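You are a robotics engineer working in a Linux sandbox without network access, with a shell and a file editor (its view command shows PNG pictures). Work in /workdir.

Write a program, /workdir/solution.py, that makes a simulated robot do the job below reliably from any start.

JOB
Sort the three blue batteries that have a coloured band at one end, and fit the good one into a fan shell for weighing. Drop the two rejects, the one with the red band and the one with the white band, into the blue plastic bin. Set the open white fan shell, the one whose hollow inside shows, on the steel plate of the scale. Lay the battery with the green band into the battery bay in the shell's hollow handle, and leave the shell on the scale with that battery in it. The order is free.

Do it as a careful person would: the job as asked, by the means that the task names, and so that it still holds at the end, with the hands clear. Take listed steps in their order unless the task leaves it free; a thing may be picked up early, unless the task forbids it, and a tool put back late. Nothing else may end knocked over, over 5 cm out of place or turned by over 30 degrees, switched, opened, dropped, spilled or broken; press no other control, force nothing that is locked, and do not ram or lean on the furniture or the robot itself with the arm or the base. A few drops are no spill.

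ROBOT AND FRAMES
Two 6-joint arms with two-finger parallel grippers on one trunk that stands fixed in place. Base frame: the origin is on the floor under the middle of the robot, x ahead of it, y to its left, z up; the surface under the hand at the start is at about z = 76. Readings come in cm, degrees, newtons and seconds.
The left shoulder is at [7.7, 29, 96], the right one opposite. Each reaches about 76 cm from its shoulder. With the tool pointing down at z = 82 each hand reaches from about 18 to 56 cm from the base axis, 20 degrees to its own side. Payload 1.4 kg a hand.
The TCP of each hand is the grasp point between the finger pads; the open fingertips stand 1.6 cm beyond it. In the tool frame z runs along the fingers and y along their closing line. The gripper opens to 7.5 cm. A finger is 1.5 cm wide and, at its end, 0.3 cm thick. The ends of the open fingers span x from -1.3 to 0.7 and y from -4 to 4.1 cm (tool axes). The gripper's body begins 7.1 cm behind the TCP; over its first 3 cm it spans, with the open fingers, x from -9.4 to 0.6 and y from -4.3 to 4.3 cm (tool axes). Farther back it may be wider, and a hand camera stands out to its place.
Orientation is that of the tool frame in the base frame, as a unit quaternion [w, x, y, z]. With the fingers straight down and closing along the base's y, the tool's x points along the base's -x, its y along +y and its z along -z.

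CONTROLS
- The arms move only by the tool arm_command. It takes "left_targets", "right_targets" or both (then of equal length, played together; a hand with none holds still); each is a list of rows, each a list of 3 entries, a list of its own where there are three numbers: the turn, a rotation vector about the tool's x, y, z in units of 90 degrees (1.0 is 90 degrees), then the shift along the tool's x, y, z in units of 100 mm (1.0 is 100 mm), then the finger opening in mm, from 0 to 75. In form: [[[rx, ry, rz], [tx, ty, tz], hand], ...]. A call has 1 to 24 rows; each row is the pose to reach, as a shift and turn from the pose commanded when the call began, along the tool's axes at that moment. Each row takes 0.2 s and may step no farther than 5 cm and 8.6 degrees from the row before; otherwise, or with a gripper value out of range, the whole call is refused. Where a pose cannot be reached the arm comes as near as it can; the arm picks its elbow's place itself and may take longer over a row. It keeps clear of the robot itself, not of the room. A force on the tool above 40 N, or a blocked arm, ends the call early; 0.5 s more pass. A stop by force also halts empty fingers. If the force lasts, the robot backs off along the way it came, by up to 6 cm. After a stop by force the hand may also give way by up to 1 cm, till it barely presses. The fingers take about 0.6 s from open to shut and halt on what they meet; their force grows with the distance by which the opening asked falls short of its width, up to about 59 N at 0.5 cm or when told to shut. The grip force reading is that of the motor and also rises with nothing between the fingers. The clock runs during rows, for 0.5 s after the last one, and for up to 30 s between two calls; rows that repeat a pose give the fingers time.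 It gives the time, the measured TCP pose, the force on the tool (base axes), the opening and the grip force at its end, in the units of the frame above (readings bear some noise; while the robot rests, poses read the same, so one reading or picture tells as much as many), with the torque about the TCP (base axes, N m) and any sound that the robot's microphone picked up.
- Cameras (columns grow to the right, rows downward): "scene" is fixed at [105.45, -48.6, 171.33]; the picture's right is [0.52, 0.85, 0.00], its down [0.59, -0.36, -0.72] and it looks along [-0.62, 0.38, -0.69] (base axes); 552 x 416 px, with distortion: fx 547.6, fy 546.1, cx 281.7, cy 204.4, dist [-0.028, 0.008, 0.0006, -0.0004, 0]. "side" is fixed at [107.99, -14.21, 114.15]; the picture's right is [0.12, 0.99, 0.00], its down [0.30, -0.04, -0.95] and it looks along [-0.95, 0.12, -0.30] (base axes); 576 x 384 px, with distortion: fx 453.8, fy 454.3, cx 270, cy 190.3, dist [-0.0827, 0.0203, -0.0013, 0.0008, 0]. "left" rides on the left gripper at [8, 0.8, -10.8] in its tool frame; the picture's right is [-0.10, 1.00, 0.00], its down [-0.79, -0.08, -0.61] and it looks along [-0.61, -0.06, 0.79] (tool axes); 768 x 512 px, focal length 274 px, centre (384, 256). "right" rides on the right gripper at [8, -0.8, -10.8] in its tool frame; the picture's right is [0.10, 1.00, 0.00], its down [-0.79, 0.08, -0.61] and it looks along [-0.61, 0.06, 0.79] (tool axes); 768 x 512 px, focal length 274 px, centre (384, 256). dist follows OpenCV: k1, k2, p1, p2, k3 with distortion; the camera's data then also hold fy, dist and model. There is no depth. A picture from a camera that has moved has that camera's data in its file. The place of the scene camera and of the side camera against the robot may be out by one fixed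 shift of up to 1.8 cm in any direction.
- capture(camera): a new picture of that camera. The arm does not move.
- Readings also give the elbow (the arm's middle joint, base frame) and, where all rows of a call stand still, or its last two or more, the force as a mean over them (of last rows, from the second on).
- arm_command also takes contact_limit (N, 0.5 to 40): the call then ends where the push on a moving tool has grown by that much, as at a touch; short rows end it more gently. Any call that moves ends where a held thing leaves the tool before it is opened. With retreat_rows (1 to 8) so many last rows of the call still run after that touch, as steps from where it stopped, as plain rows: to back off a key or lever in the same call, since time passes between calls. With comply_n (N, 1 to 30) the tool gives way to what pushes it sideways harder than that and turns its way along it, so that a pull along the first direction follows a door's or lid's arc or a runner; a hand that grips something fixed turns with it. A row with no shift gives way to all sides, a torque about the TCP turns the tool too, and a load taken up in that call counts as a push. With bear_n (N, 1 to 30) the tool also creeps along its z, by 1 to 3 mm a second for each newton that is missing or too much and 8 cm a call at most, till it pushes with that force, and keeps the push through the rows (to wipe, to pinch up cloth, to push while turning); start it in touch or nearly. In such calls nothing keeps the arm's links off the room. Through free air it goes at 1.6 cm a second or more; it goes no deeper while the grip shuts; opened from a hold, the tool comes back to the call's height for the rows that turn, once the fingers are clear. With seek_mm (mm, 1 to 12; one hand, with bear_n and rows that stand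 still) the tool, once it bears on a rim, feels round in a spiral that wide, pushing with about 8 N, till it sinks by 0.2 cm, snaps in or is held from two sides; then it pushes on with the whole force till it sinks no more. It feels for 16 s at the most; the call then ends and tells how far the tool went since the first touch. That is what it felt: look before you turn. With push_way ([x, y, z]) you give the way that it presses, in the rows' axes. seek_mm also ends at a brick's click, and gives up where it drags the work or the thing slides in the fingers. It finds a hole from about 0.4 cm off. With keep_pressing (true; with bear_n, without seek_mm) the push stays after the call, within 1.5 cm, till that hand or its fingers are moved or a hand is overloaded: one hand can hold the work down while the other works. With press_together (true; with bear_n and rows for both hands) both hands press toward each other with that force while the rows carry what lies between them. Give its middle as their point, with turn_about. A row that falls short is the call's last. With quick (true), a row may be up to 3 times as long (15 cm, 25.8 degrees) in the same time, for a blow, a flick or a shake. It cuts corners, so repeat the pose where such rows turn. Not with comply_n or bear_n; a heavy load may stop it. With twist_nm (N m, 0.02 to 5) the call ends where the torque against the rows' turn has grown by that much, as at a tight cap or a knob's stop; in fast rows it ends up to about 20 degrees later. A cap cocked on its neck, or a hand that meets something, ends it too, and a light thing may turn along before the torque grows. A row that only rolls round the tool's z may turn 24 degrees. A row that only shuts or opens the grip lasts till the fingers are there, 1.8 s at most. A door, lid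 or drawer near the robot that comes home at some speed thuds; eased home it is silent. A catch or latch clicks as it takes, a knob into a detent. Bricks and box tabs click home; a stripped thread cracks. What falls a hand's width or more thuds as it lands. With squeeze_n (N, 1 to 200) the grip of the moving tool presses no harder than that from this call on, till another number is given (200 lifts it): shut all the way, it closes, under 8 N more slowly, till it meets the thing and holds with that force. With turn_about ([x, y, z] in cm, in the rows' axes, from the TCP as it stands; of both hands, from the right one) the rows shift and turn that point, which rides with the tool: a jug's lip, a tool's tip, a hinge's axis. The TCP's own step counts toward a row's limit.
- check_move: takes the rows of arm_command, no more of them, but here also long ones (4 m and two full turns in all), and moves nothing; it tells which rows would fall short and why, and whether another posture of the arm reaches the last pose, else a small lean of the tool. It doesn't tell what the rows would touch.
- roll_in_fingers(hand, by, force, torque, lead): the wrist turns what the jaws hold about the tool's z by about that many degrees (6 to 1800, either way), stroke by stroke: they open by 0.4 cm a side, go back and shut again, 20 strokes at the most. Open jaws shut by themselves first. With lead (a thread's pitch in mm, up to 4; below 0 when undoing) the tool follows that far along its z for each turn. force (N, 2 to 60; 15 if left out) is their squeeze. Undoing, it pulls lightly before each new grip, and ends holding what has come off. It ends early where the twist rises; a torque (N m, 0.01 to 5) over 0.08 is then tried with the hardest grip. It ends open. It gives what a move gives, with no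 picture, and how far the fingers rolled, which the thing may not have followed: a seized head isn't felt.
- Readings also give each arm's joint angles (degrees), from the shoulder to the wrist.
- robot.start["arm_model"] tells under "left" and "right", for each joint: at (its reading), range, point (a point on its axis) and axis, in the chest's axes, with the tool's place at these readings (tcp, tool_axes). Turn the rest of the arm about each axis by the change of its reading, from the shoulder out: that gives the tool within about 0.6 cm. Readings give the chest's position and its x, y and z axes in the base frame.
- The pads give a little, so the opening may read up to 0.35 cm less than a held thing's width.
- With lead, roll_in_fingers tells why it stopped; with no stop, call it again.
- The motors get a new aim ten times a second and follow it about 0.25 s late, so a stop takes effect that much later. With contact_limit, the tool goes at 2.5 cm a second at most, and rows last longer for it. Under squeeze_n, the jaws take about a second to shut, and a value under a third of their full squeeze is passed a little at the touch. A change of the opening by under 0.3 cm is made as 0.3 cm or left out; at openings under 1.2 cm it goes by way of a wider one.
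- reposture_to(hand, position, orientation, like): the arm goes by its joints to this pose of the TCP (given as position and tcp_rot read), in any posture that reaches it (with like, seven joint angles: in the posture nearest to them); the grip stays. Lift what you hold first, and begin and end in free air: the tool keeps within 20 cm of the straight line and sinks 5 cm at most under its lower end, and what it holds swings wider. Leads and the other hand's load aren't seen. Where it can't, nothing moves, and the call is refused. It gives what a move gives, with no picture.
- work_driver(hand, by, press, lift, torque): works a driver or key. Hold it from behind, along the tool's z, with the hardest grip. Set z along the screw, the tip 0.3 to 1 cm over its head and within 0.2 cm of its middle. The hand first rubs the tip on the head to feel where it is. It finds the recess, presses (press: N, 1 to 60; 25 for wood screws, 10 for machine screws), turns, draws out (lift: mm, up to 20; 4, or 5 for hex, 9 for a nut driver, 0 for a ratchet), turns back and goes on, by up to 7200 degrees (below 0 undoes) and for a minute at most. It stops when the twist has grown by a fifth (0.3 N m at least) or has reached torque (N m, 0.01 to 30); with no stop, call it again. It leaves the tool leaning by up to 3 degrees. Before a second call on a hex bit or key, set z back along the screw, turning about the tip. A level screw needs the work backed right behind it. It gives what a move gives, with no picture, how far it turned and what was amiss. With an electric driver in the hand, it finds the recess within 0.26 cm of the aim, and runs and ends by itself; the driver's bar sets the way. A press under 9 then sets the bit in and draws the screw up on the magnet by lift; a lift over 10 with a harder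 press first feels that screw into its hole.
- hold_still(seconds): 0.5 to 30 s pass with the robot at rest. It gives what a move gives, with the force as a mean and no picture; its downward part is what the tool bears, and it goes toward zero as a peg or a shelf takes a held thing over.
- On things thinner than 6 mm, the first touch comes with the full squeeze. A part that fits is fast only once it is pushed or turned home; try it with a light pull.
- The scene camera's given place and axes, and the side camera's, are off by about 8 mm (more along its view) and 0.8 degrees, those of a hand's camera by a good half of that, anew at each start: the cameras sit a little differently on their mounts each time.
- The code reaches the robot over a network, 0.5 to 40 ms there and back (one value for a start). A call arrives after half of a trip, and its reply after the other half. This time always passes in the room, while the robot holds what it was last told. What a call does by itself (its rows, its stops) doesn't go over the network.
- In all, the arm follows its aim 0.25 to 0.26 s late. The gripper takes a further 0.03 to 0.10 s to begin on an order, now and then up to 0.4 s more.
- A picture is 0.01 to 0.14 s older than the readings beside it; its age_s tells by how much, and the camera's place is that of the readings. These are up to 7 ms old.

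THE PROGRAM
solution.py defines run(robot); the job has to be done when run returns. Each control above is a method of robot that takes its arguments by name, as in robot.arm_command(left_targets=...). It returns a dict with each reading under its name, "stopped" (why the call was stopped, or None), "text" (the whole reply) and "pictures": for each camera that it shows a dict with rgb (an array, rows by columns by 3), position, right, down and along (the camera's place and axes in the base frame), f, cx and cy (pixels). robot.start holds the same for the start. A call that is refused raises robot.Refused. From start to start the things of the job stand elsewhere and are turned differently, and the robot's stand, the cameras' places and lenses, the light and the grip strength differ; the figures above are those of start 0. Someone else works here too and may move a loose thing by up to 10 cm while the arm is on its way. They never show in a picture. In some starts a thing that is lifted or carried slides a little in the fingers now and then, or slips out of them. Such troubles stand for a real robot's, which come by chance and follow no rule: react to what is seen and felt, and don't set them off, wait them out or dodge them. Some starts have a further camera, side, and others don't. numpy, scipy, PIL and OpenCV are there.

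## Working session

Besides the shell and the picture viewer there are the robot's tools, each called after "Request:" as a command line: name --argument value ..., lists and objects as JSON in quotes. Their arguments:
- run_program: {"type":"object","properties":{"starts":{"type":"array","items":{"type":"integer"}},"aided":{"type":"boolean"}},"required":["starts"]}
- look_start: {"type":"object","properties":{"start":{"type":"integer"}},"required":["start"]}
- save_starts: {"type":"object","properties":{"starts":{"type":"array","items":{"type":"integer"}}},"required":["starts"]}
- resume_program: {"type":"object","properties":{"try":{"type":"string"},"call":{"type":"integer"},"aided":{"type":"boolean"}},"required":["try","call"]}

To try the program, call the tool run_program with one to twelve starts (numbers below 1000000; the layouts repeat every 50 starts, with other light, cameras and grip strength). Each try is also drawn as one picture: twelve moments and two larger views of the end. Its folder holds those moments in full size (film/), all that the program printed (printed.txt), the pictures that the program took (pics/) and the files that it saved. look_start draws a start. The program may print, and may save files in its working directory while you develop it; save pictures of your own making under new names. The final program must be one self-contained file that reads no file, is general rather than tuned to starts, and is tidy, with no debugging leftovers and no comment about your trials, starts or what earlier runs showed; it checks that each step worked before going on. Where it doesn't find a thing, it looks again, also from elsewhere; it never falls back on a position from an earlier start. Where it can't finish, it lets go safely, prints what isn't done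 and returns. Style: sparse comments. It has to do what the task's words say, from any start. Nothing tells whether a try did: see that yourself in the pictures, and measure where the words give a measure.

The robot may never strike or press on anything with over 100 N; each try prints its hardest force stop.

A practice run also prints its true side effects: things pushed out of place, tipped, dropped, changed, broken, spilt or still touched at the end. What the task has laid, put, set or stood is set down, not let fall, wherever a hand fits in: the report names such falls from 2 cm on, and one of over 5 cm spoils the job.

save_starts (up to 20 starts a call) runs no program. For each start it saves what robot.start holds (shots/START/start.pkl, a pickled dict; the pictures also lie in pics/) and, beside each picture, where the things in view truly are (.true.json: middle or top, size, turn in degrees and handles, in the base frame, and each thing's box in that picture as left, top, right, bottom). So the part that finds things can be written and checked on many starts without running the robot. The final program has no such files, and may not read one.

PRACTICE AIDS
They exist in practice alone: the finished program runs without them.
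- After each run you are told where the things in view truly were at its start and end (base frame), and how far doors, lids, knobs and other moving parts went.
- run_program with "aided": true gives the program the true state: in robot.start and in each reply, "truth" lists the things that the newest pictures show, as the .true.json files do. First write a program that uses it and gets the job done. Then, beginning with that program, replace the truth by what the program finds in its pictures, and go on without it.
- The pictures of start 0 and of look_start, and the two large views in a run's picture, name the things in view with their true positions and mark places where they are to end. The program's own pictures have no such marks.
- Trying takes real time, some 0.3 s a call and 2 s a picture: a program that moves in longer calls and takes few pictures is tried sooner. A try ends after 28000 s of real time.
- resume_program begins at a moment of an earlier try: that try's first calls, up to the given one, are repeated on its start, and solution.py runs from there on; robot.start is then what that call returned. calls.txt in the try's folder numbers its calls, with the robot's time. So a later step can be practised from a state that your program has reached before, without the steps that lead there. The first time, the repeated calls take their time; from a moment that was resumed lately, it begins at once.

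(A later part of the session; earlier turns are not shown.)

```bash
cd /workdir; sed -n 420,610p dev/p3_job.py; cat dev/trace.py; cat dev/x_shell.py
```

```text
        room = self.clearance(carried(spots, BODIES[kind_of(name)]), (name,))
        costs = costs + np.maximum(4 - room, 0) + HOPELESS * (room < 0)
        best = np.argsort(costs)[:200]
        return Goals(zip(spots[best], costs[best]))

    def put_aside(self, arm, *preferred):
        target = self.choose_goal(arm, self.free_spots(arm.load, *preferred)) @ inverse(arm.hold)
        self.travel(arm, raised(target, 3))
        arm.set_down(arm.aim(target))
        self.let_go(arm, arm.grip.opening)

    def fetch(self, name, place, goals):
        """Take a thing so that it can go to one of the goals, handing it across the table if need be."""
        try:
            return self.pick(name, goals.at(self.things[place]))
        except OutOfReach:
            self.put_aside(self.pick(name, self.free_spots(name)))
            return self.pick(name, goals.at(self.things[place]))

    def draw_out(self, arm):
        """If the lead of the held battery may run under the scale, pull it out along the table."""
        held = arm.tool @ arm.hold
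        if not self.lead_under_scale(held):
            return
        from_scale = lambda point: box_distance(point, self.things["scale"], EXTENTS["scale"][:2])
        ends = [(flat(*held[:3, 3], yaw_of(held) + swing) @ pose((-length, 0, 0)), (swing / 45) ** 2)
                for swing, length in product(range(-90, 91, 15), range(4, 25, 2))]
        goal = self.choose_goal(arm, Goals((end, cost + max(24 - from_scale(end[:3, 3]), 0) / 2) for end, cost in ends))
        watch = lambda: Sighting(View(self.robot.capture(camera="scene")["pictures"]["scene"]), "scale", self.things["scale"])
        before, last = watch(), arm.command
        for frame in route(arm.hand, arm.command, goal @ inverse(arm.hold)):
            arm.follow([frame], stride=1.5)
            now = watch()
            shift = np.linalg.norm(apply(now.pose, SCALE_CORNERS) - apply(before.pose, SCALE_CORNERS), axis=1).max()
            if shift > 1 and min(before.support, now.support) > 0.5:
                print("the lead is caught under the scale")
                arm.follow([last])
                return
            last = frame

    def recover(self):
        """Empty the hands and lift them clear."""
        reply = self.robot.hold_still(seconds=1)
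        for arm in self.arms:
            arm.read(reply)
            if arm.load and arm.gap < arm.grip.gaps[0] / 2:
                del self.things[arm.load]
                arm.load = None
            if arm.load:
                held = arm.tool @ arm.hold
                if self.over("bin", held, 2):
                    arm.move(backed(arm.tool, max(TABLE + 14 - arm.tool[2, 3], 0)))
                self.put_aside(arm, *[(*held[:2, 3], yaw_of(held))] * bool(held[0, 3] > 22))
            if arm.opening < arm.gap + 0.5 < WIDE:
                arm.open_to(min(arm.gap + 1, WIDE))
            if arm.tool[2, 3] < TABLE + HOVER:
                arm.move(backed(arm.tool, TABLE + HOVER + 2 - arm.tool[2, 3]))
            if arm.opening < WIDE:
                arm.open_to(WIDE)

    # The steps

    def discard(self, colour):
        self.search("bin", colour)
        if colour in self.done:
            return
        goals = bin_goals()
        arm = self.fetch(colour, "bin", goals)
        seen, goal = self.bring(arm, "bin", goals, 8.5)
        target = flat(*seen.pose[:2, 3], TABLE, yaw_of(seen.pose)) @ goal @ inverse(arm.hold)
        arm.move(raised(target, 7.5))
        arm.lower_until_borne(target, 1.2)
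        if arm.tool[2, 3] > target[2, 3] + 2:
            raise Setback(f"the {label(colour)} does not go down into the bin")
        self.let_go(arm, 3.2, 12)
        del self.things[colour]
        upright = pose((*arm.tool[:2, 3], TABLE + 19), turn(z=yaw_of(arm.tool) + 180) @ DOWN)
        if reserve(arm.hand, upright[None])[0] > -10:
            arm.follow([upright])
        if not self.binned(arm.look(), colour) and not self.survey(self.overview(), [colour]):
            raise Setback(f"the {label(colour)} did not stay in the bin")

    def weigh(self, shell):
        self.search("scale", shell)
        # A lead that stays caught under the scale still reaches if the tail points its way.
        tethered = "green" in self.things and self.lead_under_scale(self.things["green"])
        goals = Goals([(flat(PAN_MIDDLE, 0, SCALE_SIZE[2], head + yaw), abs(yaw - 7) / 30 + 3 * (tethered and head > 0))
                       for head, yaw in product((90, -90), range(-20, 31, 10))], on=("scale",))
        arm = self.fetch(shell, "scale", goals)
        seen, goal = self.bring(arm, "scale", goals, 2.0)
        arm.set_down(arm.aim(seen.pose @ goal @ inverse(arm.hold)))
        self.let_go(arm, arm.grip.opening)
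        self.sight(arm, shell, shown=0.4, support=0.45)
        if self.off_centre() > 3.5:
            raise Setback("the fan shell is off the middle of the plate")

    def lay_in(self, colour):
        self.search("scale", "shell", colour)
        if self.off_centre() > 6:
            self.done.discard("shell")
            raise Setback("the fan shell has left the middle of the plate")
        goals = Goals([(SEAT, 0)], on=("scale", "shell"))
        arm = self.fetch(colour, "shell", goals)
        self.draw_out(arm)
        seen, _ = self.bring(arm, "shell", goals, 3.2)
        for height in (1.2, 0.2, 0, 0, 0, None):
            # The battery may roll about its axis, so the pads are set level across the bay.
            across = arm.hold[:3, :3].T @ (0, 1, 0)
            arm.hold = arm.hold @ pose(axes=turn(x=np.degrees(np.arctan(across[2] / across[1]))))
            inside = SEAT @ inverse(arm.hold)
            inside = raised(inside, max(RAIL_TOP + 0.15 - apply(inside, fingertips(arm.gap))[:, 2].min(), 0.35))
            error = apply(inverse(seen.pose), arm.tool[:3, 3]) - inside[:3, 3]
            if height is None or (np.abs(error) < (0.3, 0.17, 0.15)).all():
                break
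            arm.move(arm.aim(seen.pose @ raised(inside, height)), tries=2, tolerance=0.08)
            view = arm.look()
            self.check_hold(arm, view)
            seen = self.sight(arm, "shell", view, shown=0.25, support=0.45)
        if (np.abs(error) > (0.8, 0.5, 0.8)).any():
            raise Setback(f"the {label(colour)} does not go down into the bay")
        self.let_go(arm, 2.4, 6)
        self.check_seat(arm, colour)

    def check_seat(self, arm, colour):
        view = arm.look()
        shell = self.sight(arm, "shell", view, shown=0.4, support=0.45)
        seat = shell.as_seen @ SEAT
        guesses = [seat @ pose((x, 0, z), turn(y=pitch)) for x, z, pitch in product((0, -1, 1), (0, 1), (0, -12))]
        frame, shown, support = fit_free(view, "battery", guesses, (1, 0.5, 0.5, 0.01, 6, 8))
        offset = inverse(seat) @ frame
        self.things[colour] = flat(*(shell.pose @ SEAT @ offset)[:3, 3], yaw_of(frame))
        if support < 0.5 or (np.abs(offset[:3, 3]) > (1.3, 0.6, 0.7)).any() or offset[0, 0] < np.cos(np.radians(14)):
            raise Setback(f"the {label(colour)} does not lie in the bay")

    def inspect(self):
        """With the hands clear, reopen any step whose thing has left its place."""
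        views = self.overview()
        for colour in self.done.intersection(REJECTS):
            if not any(self.binned(view, colour) for view in views) and not self.survey(views, [colour]):
                self.done.discard(colour)
        if "shell" in self.done and not self.survey(views, ["scale", "shell"]) and self.off_centre() > 6:
            self.done.discard("shell")
        if "green" in self.done and not self.survey(views, ["green"]) and not self.over("shell", self.things["green"]):
            self.done.discard("green")

    def attempt(self, action, *arguments):
        try:
            action(*arguments)
            return True
        except (Setback, self.robot.Refused) as setback:
            print("setback:", setback)
            self.failed += self.begun
            return False
        finally:
            self.begun = []

    def work(self):
        pictures = self.robot.start["pictures"]
        views = self.fixed_views(pictures) + [arm.look(pictures[arm.hand]) for arm in self.arms]
        self.things["post"] = find_post(views)
        self.survey(views, ["scale", "bin", *STEPS])
        actions = {"red": self.discard, "white": self.discard, "shell": self.weigh, "green": self.lay_in}
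        tries = dict.fromkeys(STEPS, 0)
        while True:
            ready = [name for name in STEPS
                     if name not in self.done and tries[name] < 7 and (name != "green" or "shell" in self.done)]
            if not ready:
                finished = set(self.done)
                self.attempt(self.inspect)
                if self.done == finished:
                    return
                continue
            name = min(ready, key=lambda name: (self.waits(name), tries[name] // 3))
            tries[name] += 1
            if self.attempt(actions[name], name):
                self.done.add(name)
            elif not any(self.attempt(self.recover) for _ in range(3)):
                return


def run(robot):
    job = Job(robot)
    job.work()
    for name, place in STEPS.items():
        if name not in job.done:
            print(f"not done: the {label(name)} is not {place}")


# ---- DEV TRACER ----
import pickle as _pk, time as _tm, traceback as _tb
_T={'n':0,'f':None,'truth':{},'log':[],'t':0,'ev':[]}
def _w(*a): _T['f'].write('[%d %.0fs] '%(_T['n'],_T['t'])+' '.join(str(x) for x in a)+'\n'); _T['f'].flush()
def _p(F): return '(%.2f %.2f %.2f y%.1f)'%(*F[:3,3],yaw_of(F))
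def _r(v,d=2): return np.round(np.asarray(v,float),d).tolist()
class _Rob:
    def __init__(s,r): s.r=r; s.start=r.start; s.Refused=r.Refused; s._keep('start',{},r.start)
    def _keep(s,name,kw,o):
        for t in o.get('truth',[]): _T['truth'][t['name']]=t
        _T['t']=o.get('t',_T['t'])
        q={k:v for k,v in o.items() if k!='pictures'}; q['pictures']={c:{k:v for k,v in p.items() if k!='rgb'} for c,p in o.get('pictures',{}).items()}
        _T['log'].append((name,kw,q))
    def __getattr__(s,name):
        def f(**kw):
            o=getattr(s.r,name)(**kw); _T['n']+=1; s._keep(name,kw,o)
            if o.get('stopped'): _w('STOP',o['stopped'])
            for l in o['text'].split('\n'):
                if 'out of reach' in l or 'sound' in l: _w('NOTE',l)
            return o
        return f
_TN={'red':'red-ringed battery','white':'white-ringed battery','green':'green-ringed battery','shell':'fan shell','bin':'parts bin','scale':'bench scale'}
def _tr(n):
    t=_T['truth'].get(_TN.get(n)); return '' if not t else 'TRUE %s y%s t%s'%(t['centre'],t['yaw'],t['tilt'])
def _wrap(cls,name,post=None,pre=None):
    g=getattr(cls,name)
    def f(s,*a,**k):
        if pre: pre(s,*a,**k)
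        try: r=g(s,*a,**k)
        except Setback as e:
            if not getattr(e,'said',0): e.said=1; _w('SETBACK in',name,':',e)
            raise
        if post: post(r,s,*a,**k)
        return r
    setattr(cls,name,f)
def _sight(r,s,arm,name,*a,**k):
    _T['last']=r
    _w('  sight',name,_p(r.pose),'sh %.2f su %.2f'%(r.shown,r.support),'tilt',_r(r.tilt,1),'tool-in',_r(apply(inverse(r.pose),arm.tool[:3,3])),_tr(name))
    _T['ev'].append((_T['n'],arm.hand,kind_of(name),r.as_seen,np.median(arm.camera_shifts or [np.zeros(3)],axis=0),arm.tool,arm.gap))
_wrap(Job,'sight',_sight)
def _hold(r,s,arm,view,measure=True):
    if not measure: return
    _w('  hold',arm.load,_r(arm.hold[:3,3]),'x-axis',_r(arm.hold[:3,0]),'z',_r(arm.hold[:3,2]),'gap',arm.gap,'fit',_r(_T.get('ff',0)),_tr(arm.load))
    _T['ev'].append((_T['n'],arm.hand,kind_of(arm.load),view.tool@arm.hold,np.median(arm.camera_shifts or [np.zeros(3)],axis=0),arm.tool,arm.gap))
_wrap(Job,'check_hold',_hold)
_ff=fit_free
def fit_free(*a):
    r=_ff(*a); _T['ff']=r[1:]; _T['fr']=r[0]; return r
def _ang(T):
    z=T[:3,2]; x=T[:3,0]; y=T[:3,1]; return 'lean %.0f side %.0f'%(np.degrees(np.arcsin(-x[2])),np.degrees(np.arcsin(y[2])))
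_wrap(Job,'choose_grasp',lambda r,s,name,*a,**k:_w('grasp',name,r[0].hand,r[1].opening,_p(r[2]),_ang(r[2]),'at',_p(s.things[name])))
_wrap(Job,'travel',lambda r,s,arm,t,*a,**k:_w(' travel',arm.hand,_p(t),_ang(t),'off',_r(arm.tool[:3,3]-t[:3,3],1)))
_wrap(Job,'survey',lambda r,s,v,names,*a,**k:_w('survey',[(n,_p(s.things[n])) for n in names if n not in r],'missing',r))
_wrap(Arm,'move',lambda r,s,t,*a,**k:_w('   move',_p(t),'err',_r(s.tool[:3,3]-t[:3,3]),'trail',_r(s.command[:3,3]-s.tool[:3,3]),'F',_T['log'][-1][2].get(s.hand+'_force')))
_wrap(Arm,'open_to',lambda r,s,o,**k:_w('   grip',o,'gap',s.gap))
_wrap(Arm,'lower_until_borne',lambda r,s,t,*a,**k:_w('   borne',_r(s.tool[:3,3]-t[:3,3]),'trail',_r(s.command[:3,3]-s.tool[:3,3])))
for _n in ('bring','draw_out','discard','weigh','lay_in','put_aside','overview','recover','inspect'):
    if hasattr(Job,_n): _wrap(Job,_n,pre=lambda s,*a,_n=_n,**k:_w('==',_n,*[x for x in a if isinstance(x,(str,list))]))
_wrap(Job,'binned',lambda r,s,v,n:_w('  binned',n,r,_p(s.things[n]) if r else '',_tr(n)))
_cs=Job.check_seat
def _seat(s,arm,c):
    try: _cs(s,arm,c)
    finally:
        if 'shell' in s.things:
            o=inverse(_T['last'].as_seen@SEAT)@_T['fr']; _w('  seat',_r(o[:3,3]),'x',_r(o[:3,0]),'fit',_r(_T['ff']),_tr(c))
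Job.check_seat=_seat
_run=run
def run(robot):
    _T.update(n=0,f=open('trace.txt','w'),truth={},log=[],ev=[]); t0=_tm.process_time()
    rob=_Rob(robot)
    try: _run(rob)
    except Exception: _w(_tb.format_exc()); print(_tb.format_exc()[-400:])
    _T['truth0']={t['name']:t for t in robot.start.get('truth',[])}
    for n in _TN: _w('END',n,_tr(n))
    _w('cpu',_tm.process_time()-t0); _pk.dump((_T['log'],_T['ev']),open('log.pkl','wb'))

def _run(robot):
    job=Job(robot); P=robot.start['pictures']
    views=job.fixed_views(P)+[a.look(P[a.hand]) for a in job.arms]
    job.things['post']=find_post(views); job.survey(views,['scale','bin',*STEPS])
    for k in range(3):
        if job.attempt(job.weigh,'shell'): break
        job.attempt(job.recover)
```

```bash
cd /workdir; cat dev/p1_see.py
```

```text
"""Bin the two rejected batteries, set the fan shell on the scale and lay the good battery in it.

Lengths are in cm and angles in degrees; a pose is a 4 x 4 matrix in the base frame.
"""
from collections import namedtuple
from itertools import product

import cv2
import numpy as np
from scipy.ndimage import gaussian_filter1d, map_coordinates
from scipy.spatial.transform import Rotation

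TABLE = 76.0
BENCH = (14.0, 76.0, -48.0, 48.0)
COLOURS = ("red", "white", "green")

# Battery: origin in its middle, x toward the lead.
RADIUS, HALF_LENGTH, BAND = 0.9, 3.4, (-3.1, -2.05)

# Shell: origin under its middle, x toward the head.
HUB = np.array([6.96, 0.56, 2.6])
RIM_WIRE_SIDE = np.array([(-9.4, -0.17, 1.77), (-8.5, 0.55, 1.86), (-7.5, 1.21, 1.97), (-6.0, 1.96, 2.14),
                          (-5.0, 2.29, 2.25), (-4.0, 2.49, 2.31), (-2.5, 2.64, 2.36), (-1.0, 2.77, 2.4),
                          (1.5, 2.99, 2.48), (3.7, 3.11, 2.53)])
RIM_PLAIN_SIDE = np.array([(-0.4, -1.65, 2.39), (-2.5, -1.44, 2.33), (-4.0, -1.31, 2.28), (-5.0, -1.32, 2.22),
                           (-6.0, -1.45, 2.11), (-7.5, -1.91, 1.94), (-8.5, -2.35, 1.85), (-9.4, -2.86, 1.75)])
COVER_EDGE = np.array([(3.83, 3.0, 2.6), (3.44, 0.5, 2.6), (3.06, -0.5, 2.6), (2.1, -1.05, 2.6), (0.8, -1.39, 2.6)])
BAY = np.array([-0.8, 0.6, 1.25])
RAIL_TOP = 1.18

# Scale: x away from the display. Bin: x along its length.
SCALE_SIZE, PAN_MIDDLE = np.array([22.0, 17.0, 1.8]), 1.8
BIN_SIZE = np.array([16.6, 12.2, 6.6])

# A finger's outline as the hand camera sees it, in the tool frame with y from its pad: up its back, down its far edge.
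FINGER = np.array([(0.6, 2.6, -6.3), (0.67, 2.43, -5.37), (0.6, 0.77, -1.22), (0.62, 0.25, 1.5), (0.5, 0.13, 1.58),
                   (-0.4, 0.0, 1.5), (-1.7, 0.02, 0.3), (-4.96, 0.22, -3.5), (-7.5, 0.35, -6.3)])
FINGERTIP = 1.6


def turn(x=0.0, y=0.0, z=0.0):
    return Rotation.from_rotvec([x, y, z], degrees=True).as_matrix()


def turn_between(a, b):
    return Rotation.from_matrix(a[:3, :3].T @ b[:3, :3]).as_rotvec(degrees=True)


def pose(position=(0, 0, 0), axes=None):
    matrix = np.eye(4)
    matrix[:3, 3] = position
    if axes is not None:
        matrix[:3, :3] = axes
    return matrix


def flat(x, y, z, yaw):
    return pose((x, y, z), turn(z=yaw))


def raised(frame, height):
    return pose((0, 0, height)) @ frame


def backed(tool, distance):
    return tool @ pose((0, 0, -distance))


def apply(frame, points):
    return np.asarray(points, float) @ frame[:3, :3].T + frame[:3, 3]


def carried(frames, points):
    return points @ frames[:, :3, :3].transpose(0, 2, 1) + frames[:, None, :3, 3]


def inverse(frame):
    return np.linalg.inv(frame)


def yaw_of(frame):
    return np.degrees(np.arctan2(frame[1, 0], frame[0, 0]))


def wrap(angle):
    return (angle + 180) % 360 - 180


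def apart(a, b):
    return np.linalg.norm(a[:2, 3] - b[:2, 3])


def arc(centre, radius, start, end, count):
    angles = np.radians(np.linspace(start, end, count))
    return np.asarray(centre) + radius * np.column_stack([np.cos(angles), np.sin(angles), 0 * angles])


def rounded_box(length, width, radius, z):
    corners = [(1, 1), (-1, 1), (-1, -1), (1, -1)]
    return np.vstack([arc((a * (length / 2 - radius), b * (width / 2 - radius), z), radius, 90 * i, 90 * i + 90, 4)
                      for i, (a, b) in enumerate(corners)])


def grid(xs, ys):
    return np.array(list(product(xs, ys)), float)


def on_finger(points, gap, side):
    return np.asarray(points) * (1, side, 1) + (0, side * gap / 2, 0)


class View:
    """One picture with its camera and its colour maps."""

    def __init__(self, picture, tool=None, gap=None):
        axes = np.column_stack([picture["right"], picture["down"], picture["along"]])
        self.camera = pose(picture["position"], Rotation.from_matrix(axes).as_matrix())
        self.tool, self.gap = tool, gap
        self.focal = np.array([picture["f"], picture.get("fy", picture["f"])])
        self.centre = np.array([picture["cx"], picture["cy"]])
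        self.distortion = list(picture.get("dist", (0, 0)))[:2]
        rgb = cv2.GaussianBlur(picture["rgb"].astype(np.float32) / 255, (0, 0), 0.7)
        hue, saturation, value = cv2.split(cv2.cvtColor(rgb, cv2.COLOR_RGB2HSV))
        mat = (hue > 155) & (hue < 188) & (saturation > 0.4) & (value > 0.15)
        if mat.sum() > 2000:
            _, green, blue = np.median(rgb[mat], axis=0)
            rgb = rgb * np.float32([0.45 / green, 0.45 / green, 0.41 / blue])
        hue, saturation, value = cv2.split(cv2.cvtColor(rgb, cv2.COLOR_RGB2HSV))
        red, green, blue = cv2.split(rgb)
        self.darkness = 1 - np.sqrt(value)
        self.brightness = rgb.min(axis=2)
        self.blueness = (blue - green) / (cv2.GaussianBlur(blue + green, (0, 0), 3) + 0.05)
        self.greenness = (green - blue) / (green + 0.05)
        self.greyness = np.minimum((red - green) / (red + green + 0.05), 0) + 1
        vivid = (saturation > 0.45) & (value > 0.15)
        self.masks = {
            "blue": vivid & (hue > 190) & (hue < 217),
            "bin": vivid & (hue > 214) & (hue < 250),
            "red": vivid & ((hue < 18) | (hue > 335)),
            "green": (saturation > 0.35) & (value > 0.12) & (hue > 85) & (hue < 153),
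            "white": (saturation < 0.33) & (value > 0.45),
            "grey": saturation < 0.33,
            "mat": (saturation > 0.35) & (hue > 150) & (hue < 190),
        }
        self.hidden = np.zeros(value.shape, np.uint8)
        self.found = {}

    def mount(self, shift):
        """Move a hand camera by this shift in the tool frame, and blank out the gripper."""
        self.camera = pose(self.tool[:3, :3] @ shift) @ self.camera
        for side in (-1, 1):
            self.hide(self.project(apply(self.tool, on_finger(FINGER, self.gap, side))))
        self.hide(self.project(apply(self.tool, [(0.6, -30, -6), (0.6, 30, -6), (0.6, 30, -16), (0.6, -30, -16)])))

    def batteries(self, z, colour):
        if z not in self.found:
            self.found[z] = find_batteries(self, z)
        return [guess for name, guess in self.found[z].items() if name == colour]

    def hide(self, outline):
        outline = np.rint(outline).astype(np.int32)
        cv2.fillPoly(self.hidden, [outline], 1)
        cv2.polylines(self.hidden, [outline], True, 1, 4)

    def hide_body(self, points):
        self.hide(cv2.convexHull(self.project(points).astype(np.float32))[:, 0])

    def project(self, points):
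        local = apply(inverse(self.camera), points)
        xy = local[..., :2] / np.maximum(local[..., 2:], 0.5)
        r2 = np.minimum((xy ** 2).sum(axis=-1, keepdims=True), 2)
        return self.centre + self.focal * xy * (1 + self.distortion[0] * r2 + self.distortion[1] * r2 ** 2)

    def sample(self, image, pixels, outside=0.0):
        return map_coordinates(np.asarray(image, np.float32), [pixels[..., 1], pixels[..., 0]], order=1, cval=outside)

    def visible(self, pixels):
        return self.sample(self.hidden, pixels, outside=1) < 0.01

    def pixels_per_cm(self, point):
        return self.focal[0] / max(apply(inverse(self.camera), point)[2], 1)


class Plan:
    """A view redrawn from straight above at one height, for trying shapes at many places and turns."""

    def __init__(self, view, z, step):
        self.view, self.z, self.step = view, z, step
        self.xs, self.ys = np.arange(*BENCH[:2], step), np.arange(*BENCH[2:], step)
        x, y = np.meshgrid(self.xs, self.ys, indexing="ij")
        self.pixels = view.project(np.dstack([x, y, np.full_like(x, z)]))
        self.seen = view.visible(self.pixels)

    def map(self, image):
        return self.view.sample(image, self.pixels) * self.seen

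    def under(self, image, cells, yaws, shape):
        """Values of a map under a shape, indexed by cell, yaw and point of the shape."""
        turned = np.array([np.asarray(shape)[:, :2] @ turn(z=yaw)[:2, :2].T for yaw in yaws])
        offsets = np.rint(turned / self.step).astype(np.int32)
        pad = np.abs(offsets).max()
        padded = np.pad(image, pad)
        stride = np.array([padded.shape[1], 1], np.int32)
        return padded.ravel()[((cells + pad) @ stride)[:, None, None] + offsets @ stride]

    def peaks(self, score, cells, yaws, least, spacing, count):
        """The best (x, y, yaw, score), no two nearer than spacing."""
        found, best = [], score.max(axis=1)
        while len(found) < count and len(best) and best.max() > least:
            i = best.argmax()
            found.append((self.xs[cells[i, 0]], self.ys[cells[i, 1]], yaws[score[i].argmax()], best[i]))
            best[np.linalg.norm(cells - cells[i], axis=1) * self.step < spacing] = -1
        return found


def along_line(line, spacing=0.3):
    """Edge points of a level polyline that has the bright side on its left: place, tangent, way to the dark side."""
    lengths = np.r_[0, np.cumsum(np.linalg.norm(np.diff(line, axis=0), axis=1))]
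    stations = np.linspace(0, lengths[-1], max(2, int(lengths[-1] / spacing) + 1))
    points = np.column_stack([np.interp(stations, lengths, column) for column in line.T])
    tangents = np.diff(points, axis=0)
    return np.stack([(points[1:] + points[:-1]) / 2, tangents, np.cross(tangents, (0, 0, 1))], axis=1)


def shell_edges():
    lines = [RIM_WIRE_SIDE, COVER_EDGE, RIM_PLAIN_SIDE,
             np.vstack([(0.2, -1.85, 2.6), arc(HUB, 2.8, -90, 90, 19), (4.0, 3.28, 2.6)])]
    for start in (15, 105, 195, 285):
        vent = np.vstack([arc(HUB, 1.53, start + 60, start, 5), arc(HUB, 0.63, start, start + 60, 3)])
        lines.append(np.vstack([vent, vent[:1]]))
    return np.vstack([along_line(line) for line in lines])


SHELL_EDGES = shell_edges()


def battery_edges(view, frame):
    """The borders of the blue sleeve as this view sees them."""
    eye = apply(inverse(frame), view.camera[:3, 3])
    facing, limb = np.arctan2(eye[2], eye[1]), np.arccos(RADIUS / max(np.hypot(eye[1], eye[2]), 1))
    axis = np.array([1.0, 0, 0])
    radial = lambda angle: np.array([0, np.cos(angle), np.sin(angle)])
    edges = [(x * axis + RADIUS * radial(a), axis, radial(a))
             for a in (facing - limb, facing + limb) for x in np.linspace(BAND[1] + 0.25, HALF_LENGTH - 0.4, 14)]
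    end_shows = eye[0] > HALF_LENGTH
    for a in facing + np.linspace(-0.9, 0.9, 9):
        edges.append((BAND[1] * axis + RADIUS * radial(a), radial(a + np.pi / 2), -axis))
        edges.append(((HALF_LENGTH - 0.03) * axis + (RADIUS - 0.03) * radial(a + np.pi * end_shows),
                      radial(a + np.pi / 2), axis))
    return np.array(edges)


def around(line, centre, spacing):
    edges = along_line(line, spacing)
    edges[:, 2] = edges[:, 0] - centre
    return edges


def finger_edges(view, frame):
    return np.vstack([around(on_finger(FINGER[1:-1], view.gap, side), on_finger((-1, 0.2, -2), view.gap, side), 0.2)
                      for side in (-1, 1)])


def silhouette_edges(corners):
    """Edge finder for a convex body."""
    def edges(view, frame):
        order = cv2.convexHull(view.project(apply(frame, corners)).astype(np.float32), returnPoints=False).ravel()
        return around(corners[np.r_[order, order[0]]], corners.mean(axis=0), 0.6)
    return edges


SCALE_CORNERS = np.vstack([rounded_box(22, 17, 2, 1.8), rounded_box(21.6, 16.6, 2, 1.3)])
BIN_CORNERS = np.vstack([rounded_box(15.9, 12.4, 1, 6.6), rounded_box(15.9, 12.4, 1, 5.9), rounded_box(14, 10.4, 0.6, 0)])

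# For each kind of thing: the map that falls off at its edges, the least step there, and its edge finder.
MODELS = {
    "fingers": ("darkness", 0.02, finger_edges),
    "battery": ("blueness", 0.025, battery_edges),
    "shell": ("brightness", 0.025, lambda view, frame: SHELL_EDGES),
    "scale": ("greyness", 0.04, silhouette_edges(SCALE_CORNERS)),
    "bin": ("blueness", 0.04, silhouette_edges(BIN_CORNERS)),
}


def fit_edges(view, kind, place, spread, reach, start=0.0):
    """Fit the parameters of place(), which have this spread about zero, to the edges in the picture.

    Returns them with the share of the model in view and the share of that which lies on an edge.
    """
    feature, least, edges = MODELS[kind]
    spread = np.asarray(spread, float)
    x = np.zeros(len(spread)) + start
    for share in (1, 1, 0.6, 0.35, 0.2, 0, 0):
        frame = place(x)
        points, tangents, outward = edges(view, frame).transpose(1, 0, 2)
        pixels = view.project(apply(frame, points))
        normals = (view.project(apply(frame, points + 0.05 * tangents)) - pixels)[:, ::-1] * (1, -1)
        normals /= np.linalg.norm(normals, axis=1, keepdims=True) + 1e-9
        away = view.project(apply(frame, points + 0.05 * outward)) - pixels
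        normals *= np.sign((normals * away).sum(axis=1, keepdims=True))
        span = max(share * reach * view.pixels_per_cm(frame[:3, 3]), 3)
        steps = np.arange(-span - 2, span + 2.01, 0.25)
        probes = pixels[:, None] + steps[:, None] * normals[:, None]
        fall = -4 * gaussian_filter1d(view.sample(getattr(view, feature), probes), 2.5, axis=1, order=1, mode="nearest")
        clear = view.visible(probes)
        fall[cv2.dilate((~clear).astype(np.uint8), np.ones((1, 13))) > 0] = 0
        best = (fall * np.exp(-0.5 * (steps / span) ** 2)).argmax(axis=1)
        seen = clear[:, len(steps) // 2]
        hit = seen & (fall[np.arange(len(best)), best] > least)
        offsets = steps[best][hit]
        if hit.sum() < 8:
            return x, seen.mean(), 0.0
        slopes = np.column_stack([
            ((view.project(apply(place(x + 1e-3 * step), points[hit])) - pixels[hit]) * normals[hit]).sum(axis=1) * 1e3
            for step in np.eye(len(x))])
        change = np.zeros(len(x))
        for scale in (span, span / 2, span / 3, span / 3):
            weights = 1 / (1 + ((offsets - slopes @ change) / scale) ** 2) ** 2 / (span / 2.5) ** 2
            change = np.linalg.solve(slopes.T @ (weights[:, None] * slopes) + np.diag(spread ** -2),
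                                     slopes.T @ (weights * offsets) - x / spread ** 2)
        x = x + change
    return x, seen.mean(), (np.abs(offsets) < 1.5).sum() / seen.sum()


class Sighting:
    """A thing lying level, fitted together with the tilt and height error of the camera."""

    def __init__(self, view, kind, guess, tilt=(0, 0)):
        pivot = pose((guess if view.tool is None else view.tool)[:3, 3])
        tilt_spread = 0.8 if view.tool is None else 3.0
        level = lambda x: pose(guess[:3, 3] + x[:3], turn(z=yaw_of(guess) + x[3]))
        place = lambda x: pivot @ pose(axes=turn(x[4], x[5])) @ inverse(pivot) @ level(x)
        x, self.shown, self.support = fit_edges(view, kind, place, (3, 3, 0.4, 20, tilt_spread, tilt_spread),
                                                2.5 if kind in ("scale", "bin") else 0.9, np.r_[0, 0, 0, 0, tilt])
        self.pose, self.as_seen, self.tilt = level(x), place(x), x[4:]


def fit_free(view, kind, guesses, spread):
    """The best pose near any of the guesses, with its share in view and its support."""
    fits = []
    for guess in guesses:
        place = lambda x: guess @ pose(x[:3], turn(*x[3:]))
        x, shown, support = fit_edges(view, kind, place, spread, 0.7)
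        fits.append((place(x), shown, support))
    return max(fits, key=lambda fit: fit[2] * fit[1] ** 0.3)


def battery_skin(view, frame, xs, angles):
    """Pixels on a battery's surface, by place along it and by angle from the side that faces the camera."""
    eye = apply(inverse(frame), view.camera[:3, 3])
    x, angle = np.meshgrid(xs, np.arctan2(eye[2], eye[1]) + np.radians(angles), indexing="ij")
    return view.project(apply(frame, np.dstack([x, RADIUS * np.cos(angle), RADIUS * np.sin(angle)])))


def shows_band(view, frame, colour):
    """Whether this band is at one end, and the battery stops at the other."""
    band = battery_skin(view, frame, (-2.8, -2.55, -2.3), np.linspace(-40, 40, 7))
    end_shows = apply(inverse(frame), view.camera[:3, 3])[0] > HALF_LENGTH
    beyond = battery_skin(view, frame, (3.8, 4.0, 4.2), np.linspace(-30, 30, 5) + 180 * end_shows)
    seen = view.visible(band)
    return (seen.sum() >= 4 and view.sample(view.masks["grey" if colour == "white" else colour], band[seen]).mean() > 0.3
            and view.sample(view.masks["blue"] | view.masks["green"] & (view.greenness > 0.2), beyond).mean() < 0.5)


def leads_across(view, frame):
    """The places along a battery's sleeve where a lead lies on it."""
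    xs = np.arange(BAND[1] + 1.0, HALF_LENGTH - 0.3, 0.05)
    pixels = battery_skin(view, frame, xs, np.linspace(-45, 45, 7))
    lead = (view.sample(view.greyness, pixels) > 0.7) & (view.sample(view.brightness, pixels) < 0.3) & view.visible(pixels)
    return xs[lead.any(axis=1)] if lead.any(axis=0).sum() >= 4 else []


def find_batteries(view, z=TABLE, in_bin=False):
    """Rough poses, by colour, of the blue bodies that have a band at one end."""
    plan = Plan(view, z + 1.5, 0.25)
    blue = plan.map(view.masks["blue"])
    cells, yaws = np.argwhere(cv2.blur(blue, (3, 3)) > 0.4), np.arange(0, 360, 10)
    mean = lambda image, shape: plan.under(image, cells, yaws, shape).mean(axis=2)
    body = mean(blue, grid((-1.5, -0.5, 0.5, 1.5, 2.6), (-0.4, 0, 0.4)))
    if not in_bin:
        body -= 0.7 * mean(blue, grid((-1, 1, 2.5), (-2.3, 2.3)))
    candidates = []
    for colour in COLOURS:
        band = plan.map(view.masks["grey"] & (view.brightness > 0.2) if in_bin and colour == "white" else view.masks[colour])
        score = mean(band, grid((-2.8, -2.4), (-0.45, 0, 0.45)))
        score -= 0.8 * mean(band, [(-4.4, -0.8), (-4.4, 0.8), (-2.6, -2), (-2.6, 2), (-3.8, -1.8), (-3.8, 1.8)])
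        candidates += [(peak, colour) for peak in plan.peaks(np.maximum(body, 0) * score, cells, yaws, 0.42, 3, 2)]
    found = {}
    for (x, y, yaw, _), colour in sorted(candidates, key=lambda candidate: -candidate[0][3]):
        guess = flat(x, y, z + RADIUS, yaw)
        if colour not in found and all(apart(guess, other) > 1.5 for other in found.values()):
            found[colour] = guess
    return found


def find_shell(view, z=TABLE):
    """Rough poses of a white head with dark vents that has a handle."""
    plan = Plan(view, z + 2.5, 0.2)
    bright = cv2.GaussianBlur(plan.map(view.brightness), (0, 0), 0.8)
    cells = np.argwhere(cv2.blur(plan.map(view.masks["white"]), (15, 15)) > 0.3)
    ring = np.sort(plan.under(bright, cells, [0], arc((0, 0, 0), 2.1, 0, 330, 12)), axis=2)[..., 2]
    vents = plan.under(bright, cells, [0], arc((0, 0, 0), 1.1, 0, 345, 24)).mean(axis=2)
    body = plan.map(~(view.masks["mat"] | view.masks["green"]) & (view.brightness > 0.12))
    middle = np.array([(-8.6, -0.9), (-7.5, -0.3), (-6, 0.3), (-4, 0.6), (-2, 0.6), (0, 0.6), (2, 0.6)]) - HUB[:2]
    inside = np.vstack([middle - (0, 1.1), middle, middle + (0, 1.1)])
    outside = np.vstack([middle - (0, 3.2), middle + (0, 3.2)])
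    hollow = np.array([(3.1, 2.3), (2.9, 1.3), (2.8, 0.3), (2.3, -0.5)]) - HUB[:2]
    rim, _, inward = np.vstack([along_line(line) for line in (RIM_WIRE_SIDE, COVER_EDGE, RIM_PLAIN_SIDE)]).transpose(1, 0, 2)
    inward = inward / np.linalg.norm(inward, axis=1, keepdims=True)
    yaws, guesses = np.arange(0, 360, 3), []
    for x, y, _, _ in plan.peaks((ring - vents) / (ring + 0.2), cells, [0], 0.1, 3, 3):
        cell = np.rint((np.array([[x, y]]) - BENCH[::2]) / plan.step).astype(int)
        mean = lambda image, shape: plan.under(image, cell, yaws, shape).mean(axis=2)[0]
        cover = mean(bright, hollow + (1.4, 0))
        score = 2 * mean(body, inside) - 0.7 * mean(body, outside) + (cover - mean(bright, hollow)) / (cover + 0.1)
        frames = np.array([flat(x, y, z, yaw) @ pose((-HUB[0], -HUB[1], 0)) for yaw in yaws])
        beside = lambda offset: view.sample(view.brightness, view.project(carried(frames, rim + offset * inward)))
        contrast = np.clip(np.max([beside(offset) for offset in (-0.3, -0.1, 0.1)], axis=0) - beside(0.6), -0.1, 0.2).mean(axis=1)
        guesses += [frames[i] for i in {gaussian_filter1d(merit, 1, mode="wrap").argmax() for merit in (score, contrast)}]
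    return guesses


def find_box(view, mask, size, height, yaws):
    """Rough poses of a rectangle of one colour that stands on the mat."""
    plan = Plan(view, TABLE + height, 1.0)
    colour, mat = (plan.map(view.masks[name]) + 0.4 * ~plan.seen for name in (mask, "mat"))
    cells = np.argwhere(cv2.blur(colour, (7, 7)) > 0.45)
    inside = grid(np.linspace(-1, 1, 7), np.linspace(-1, 1, 5)) * (size[:2] / 2 - 1)
    margin = along_line(rounded_box(size[0] + 3, size[1] + 3, 2, 0)[np.r_[0:16, 0]], 3)[:, 0]
    score = plan.under(colour, cells, yaws, inside).mean(axis=2) + 0.6 * plan.under(mat, cells, yaws, margin).mean(axis=2)
    return [flat(x, y, TABLE, yaw) for x, y, yaw, _ in plan.peaks(score, cells, yaws, 0.85, 8, 1)]


def find_post(views):
    """The foot of the dark column that stands out most from what lies beside and before it."""
    spots = grid(np.arange(44, 76), np.arange(-60, 60))
    feet = np.column_stack([spots, np.full(len(spots), TABLE)])
    columns = feet + np.arange(2, 30, 2)[:, None, None] * (0, 0, 1)
    score = np.zeros(len(spots))
    for view in views:
        def dark(points):
            pixels = view.project(points)
            return np.where(view.visible(pixels), view.sample(view.darkness, pixels), np.nan)
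        ray = (feet - view.camera[:3, 3]) * (1, 1, 0)
        ray /= np.linalg.norm(ray, axis=1, keepdims=True)
        across = np.cross(ray, (0, 0, 1))
        beside = np.fmax(dark(columns - 5 * across), dark(columns + 5 * across))
        step = np.clip(np.minimum(dark(columns - across), dark(columns + across)) - beside, -0.15, 0.15)
        foot = np.mean([dark(feet + k * ray) - dark(feet - (k + 4) * ray) for k in (-1, 0, 1, 2)], axis=0)
        evidence = np.nansum(step, axis=0) / np.maximum(np.isfinite(step).sum(axis=0), 8)
        evidence += 0.5 * np.nan_to_num(np.clip(foot, -0.2, 0.2))
        score += evidence if view.tool is None else 0.7 * evidence
    return flat(*spots[score.argmax()], TABLE, 0)


def camera_shift(view):
    """How far a hand camera sits from its given place, judged by where it sees the fingers, or None."""
    x, _, support = fit_edges(view, "fingers", lambda x: view.tool @ pose(x), (0.5, 0.5, 0.5), 1.2)
    return -x if support > 0.7 else None
```

```bash
cd /workdir; ls runs | tail -8; cat runs/018_start67/calls.txt | head -50; cat dev/tr.py dev/sum.py dev/pic.py dev/mont.py
```

```text
017_start60
017_start61
017_start62
017_start63
017_start64
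018_start59
018_start67
018_start89
1 5.5 s arm_command
2 9.6 s arm_command
3 9.6 s capture
4 15.8 s arm_command
5 20.7 s arm_command
6 20.7 s capture
7 23.4 s arm_command
8 23.4 s capture
9 24.6 s arm_command
10 25.5 s arm_command
11 25.5 s capture
12 26.4 s arm_command
13 26.5 s capture
14 29.3 s arm_command
15 30.4 s arm_command
16 31.6 s arm_command
17 31.6 s capture
18 35.2 s arm_command
19 36.3 s arm_command
20 37.2 s arm_command
21 38.1 s arm_command
22 39.0 s arm_command
23 40.0 s arm_command
24 40.9 s arm_command
25 41.8 s arm_command
26 43.1 s arm_command
27 44.8 s arm_command
28 46.3 s arm_command
29 52.5 s arm_command
30 56.6 s arm_command
31 56.6 s capture
32 58.7 s hold_still
33 62.9 s arm_command
34 62.9 s capture
35 62.9 s capture
36 63.0 s capture
37 63.0 s capture
38 66.2 s arm_command
39 66.2 s capture
40 69.1 s arm_command
41 69.1 s capture
42 71.6 s arm_command
43 71.6 s capture
44 75.8 s arm_command
45 75.8 s capture
46 81.2 s arm_command
47 83.2 s arm_command
48 85.9 s arm_command
49 85.9 s capture
50 88.8 s arm_command
import sys,re
# tr.py RUN first last [pattern]
for l in open(f'runs/{sys.argv[1]}/trace.txt'):
    m=re.match(r'\[(\d+) ',l)
    if m and int(sys.argv[2])<=int(m[1])<=int(sys.argv[3]) and not re.search(r'travel.*\(29.00',l) and (len(sys.argv)<5 or re.search(sys.argv[4],l)): print(re.sub(r' +',' ',l.rstrip())[:190])
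import sys,re,pickle,numpy as np
for run in sys.argv[1:]:
    L=open(run+'/trace.txt').read().split('\n'); out=[]
    for l in L:
        b=l[l.find(']')+2:].strip(); n=l[1:l.find(' ')]
        if b.startswith(('== discard','== weigh','== lay_in','== put_aside')): out.append(b[3:].replace('discard ','').replace('weigh ','').replace('lay_in ','').upper()+'@'+n)
        elif b.startswith('SETBACK'): out.append('!'+n+' '+b.split(' : ')[1][:70])
        elif b.startswith('NOTE'): out.append('note@'+n)
        elif b.startswith('binned') and 'False' in b: out.append('unseen@'+n)
        elif b.startswith('seat'): out.append(b[:b.find(' x ')])
        elif 'Error' in l: out.append(l)
    print(run[5:],' '.join(out))
import pickle,sys,glob
# pic.py run n... -> files of the pictures taken by those calls
log,_=pickle.load(open(f'runs/{sys.argv[1]}/log.pkl','rb')); k={}; F={}
for n,(nm,kw,o) in enumerate(log):
    for c in o['pictures']:
        F[n]=sorted(glob.glob(f'runs/{sys.argv[1]}/pics/*_{c}.png'))[k.get(c,0)]; k[c]=k.get(c,0)+1
print(*[F[min(m for m in F if m>=int(a))] for a in sys.argv[2:]])
import cv2,sys,numpy as np
# mont.py out ncol scale x0,y0,x1,y1|all files...
out=sys.argv[1]; nc=int(sys.argv[2]); sc=float(sys.argv[3]); crop=sys.argv[4]
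ims=[]
for f in sys.argv[5:]:
    im=cv2.imread(f)
    if crop!='all':
        x0,y0,x1,y1=map(int,crop.split(',')); im=im[y0:y1,x0:x1]
    im=cv2.resize(im,None,fx=sc,fy=sc,interpolation=cv2.INTER_CUBIC if sc>1 else cv2.INTER_AREA)
    if ims: im=cv2.resize(im,ims[0].shape[1::-1])
    cv2.putText(im,f.replace('runs/','').replace('pics/','').replace('.png','')[-28:],(5,14),0,0.45,(0,255,255),1)
    ims.append(im)
while len(ims)%nc: ims.append(ims[0]*0)
cv2.imwrite(out,np.vstack([np.hstack(ims[i:i+nc]) for i in range(0,len(ims),nc)]))
```

```bash
cd /workdir; python3 dev/tr.py 018_start67 0 32; cat > solution.py <<'E'
def run(robot):
    s=robot.start
    print(s['left_position'],s['left_finger_gap'],s['left_force'])
    for c in ('scene','side','left'):
        try: robot.capture(camera=c)
        except Exception as e: print(e)
    robot.hold_still(seconds=2)
    for c in ('scene','side','left'):
        try: robot.capture(camera=c)
        except Exception as e: print(e)
E
```

```text
[0 0s] survey [('scale', '(44.95 -22.04 77.60 y-0.2)'), ('bin', '(44.23 24.91 76.43 y-1.7)'), ('red', '(53.33 7.72 76.96 y62.0)'), ('white', '(30.51 7.03 76.98 y-44.9)'), ('shell', '(62.46 0
[0 0s] == weigh shell
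[0 0s] grasp shell right 2.6 (-1.80 -2.25 2.91 y9.3) lean 21 side -33 at (62.46 0.98 76.50 y-100.9)
[2 10s] travel right (55.27 0.73 86.25 y-91.7) lean 21 side -33 off [-0.3, 0.1, 0.1]
[3 10s] sight shell (63.85 0.62 76.27 y-103.1) sh 0.76 su 0.89 tilt [-0.0, 5.1] tool-in [1.8, -8.75, 10.08] TRUE [63.6, 1.0, 77.3] y-100.0 t0
[3 10s] SETBACK in choose_grasp : the fan shell is out of reach
[3 10s] grasp shell left 2.6 (-2.25 -2.13 2.89 y-2.5) lean 4 side -30 at (63.85 0.62 76.27 y-103.1)
[5 21s] travel left (57.78 3.94 86.93 y-105.6) lean 4 side -30 off [-0.2, 0.2, 0.3]
[6 21s] sight shell (63.73 0.56 77.13 y-100.7) sh 0.85 su 0.86 tilt [-4.2, -2.7] tool-in [-2.37, -6.74, 10.11] TRUE [63.6, 1.0, 77.3] y-100.0 t0
[6 21s] grasp shell left 2.6 (-2.25 -2.08 2.92 y-2.7) lean 4 side -27 at (63.73 0.56 77.13 y-100.7)
[7 23s] move (60.61 3.47 82.63 y-103.3) err [0.02, -0.07, 0.18] trail [0.2, -0.14, -0.5] F [-7.6, 2.6, 1.3]
[8 23s] sight shell (63.66 0.53 77.29 y-100.3) sh 0.77 su 0.81 tilt [-4.1, -2.2] tool-in [-2.28, -3.49, 5.52] TRUE [63.6, 1.0, 77.3] y-100.0 t0
[10 26s] move (61.92 3.13 80.39 y-102.9) err [0.02, -0.04, -0.07] trail [-0.03, 0.18, -0.57] F [-7.3, 2.5, 0.3]
[11 26s] sight shell (63.66 0.44 77.27 y-100.2) sh 0.72 su 0.83 tilt [-3.8, -2.4] tool-in [-2.3, -2.16, 3.05] TRUE [63.6, 1.0, 77.3] y-100.0 t0
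[12 26s] move (62.01 3.02 80.20 y-102.8) err [-0.04, 0.03, 0.06] trail [0.02, 0.15, -0.64] F [-5.4, 1.1, 1.2]
[13 26s] sight shell (63.64 0.40 77.24 y-100.1) sh 0.71 su 0.82 tilt [-3.6, -2.6] tool-in [-2.31, -2.1, 3.02] TRUE [63.6, 1.0, 77.3] y-100.0 t0
[14 29s] grip 0 gap 0.22
[16 32s] move (62.10 2.98 83.99 y-102.9) err [0.15, -0.03, 0.09] trail [0.55, -0.17, 1.76] F [-1.2, 0.1, -2.9]
[17 32s] hold shell [2.3, -1.46, 3.43] x-axis [1.0, -0.06, -0.0] z [-0.01, -0.07, -1.0] gap 0.22 fit [0.57, 0.85] TRUE [63.8, 1.0, 81.4] y-100.0 t22
[17 32s] == put_aside
[18 35s] travel left (32.38 -4.43 82.33 y176.5) lean 0 side -4 off [0.3, 0.0, 0.4]
[21 38s] move (32.38 -4.43 80.33 y176.5) err [-0.21, 0.18, -0.19] trail [-0.07, -0.18, -0.08] F [-4.0, 3.1, -0.5]
[25 42s] borne [-0.16, 0.11, 1.18] trail [-0.12, -0.11, -1.05]
[26 43s] grip 2.6 gap 2.63
[27 45s] move (32.36 -3.85 88.20 y176.2) err [-0.52, 0.32, -1.71] trail [0.27, -0.21, 0.94] F [3.8, -3.3, -2.1]
[28 46s] grip 7.5 gap 7.47
[28 46s] grasp shell right 7.5 (1.00 0.55 2.10 y-0.0) lean -0 side 0 at (29.81 -5.85 76.19 y179.6)
[30 57s] travel right (28.80 -6.40 87.29 y179.6) lean -0 side 0 off [-0.0, -0.2, 0.3]
[31 57s] SETBACK in sight : the fan shell is not where it was
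[31 57s] == recover
[32 59s] == weigh shell
[32 59s] == overview
```

Request:
resume_program --try "018_start67" --call 27

```text
start 67: the program ran to its end; ended at 47 s after 7 calls; force stops 0; side effects: shell left was dropped, not set down; fan shell was let fall 73 cm into its place; picture: runs/019_start67/film.png
truly, at the start (base frame, cm): red-ringed battery middle [54.6, 7.8, 76.9], turned 62.0 degrees; parts bin middle [44.4, 25.4, 79.3], turned 88.0 degrees; white-ringed battery middle [31.7, 7.2, 76.9], turned -45.0 degrees; fan shell middle [63.6, 1.0, 77.3], turned -100.0 degrees; bench scale pan top [47.8, -22.0, 77.8], turned -90.0 degrees; green-ringed battery middle [43.0, -0.3, 76.9], turned -44.0 degrees; battery bay top [64.3, 1.6, 76.2], turned -100.0 degrees; battery lead middle [29.4, -1.9, 73.2]; bench scale tare button middle [37.4, -27.5, 77.9], slid to -0.0 (shut 0.0, open 0.2); bench scale middle [46.0, -22.0, 76.9], turned -90.0 degrees; battery lead middle [52.1, -7.3, 76.2]; battery lead middle [59.6, 19.1, 76.2]; fan wheel middle [62.9, -5.9, 77.2], turned to -0.0 degrees (shut 0.0, open 360.0)
truly, at the end (base frame, cm): red-ringed battery middle [54.6, 7.8, 76.9], turned 62.0 degrees; parts bin middle [44.4, 25.4, 79.3], turned 88.0 degrees; white-ringed battery middle [31.7, 7.2, 76.9], turned -45.0 degrees; fan shell middle [30.5, -16.2, 1.1], turned 34.0 degrees; bench scale pan top [47.8, -22.0, 77.8], turned -90.0 degrees; green-ringed battery middle [43.0, -0.3, 76.9], turned -44.0 degrees; battery bay top [30.2, -17.0, 2.2], turned 34.0 degrees; battery lead middle [29.5, -1.7, 73.0]; white-ringed battery plug middle [28.9, -0.9, 65.4], turned 63.0 degrees; battery lead middle [52.1, -7.3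, 76.2]; bench scale middle [46.0, -22.0, 76.9], turned -90.0 degrees; bench scale tare button middle [37.4, -27.5, 77.9], slid to -0.0 (shut 0.0, open 0.2); coiled-lead battery middle [44.6, -51.1, 77.3], turned 180.0 degrees; coiled-lead battery middle [46.1, -49.0, 77.3], turned 0.0 degrees; coiled-lead battery middle [43.7, -53.1, 77.3], turned 0.0 degrees; small carton middle [43.5, -55.5, 79.8], turned -88.0 degrees
truly, parts that move: bench scale tare button slides from 0 (shut) to 2 (open) mm: -0 at the start, -0 to -0 on the way, -0 at the end; fan wheel turns from 0 (shut) to 360 (open) degrees: -0 at the start, -0.1 to 1.2 on the way, 1.2 at the end
[31.87, -3.54, 86.5] 2.63 [3.3, -3.8, -1.9]
```

```bash
cd /workdir; ls runs/019_start67/pics; python3 dev/mont.py /tmp/m.png 2 1.0 all runs/018_start67/pics/000_scene.png $(ls runs/019_start67/pics/*scene.png | tail -2) $(ls runs/019_start67/pics/*left.png | tail -1)
```

```text
035_scene.json
035_scene.png
036_side.json
036_side.png
037_left.json
037_left.png
039_scene.json
039_scene.png
040_side.json
040_side.png
041_left.json
041_left.png
```

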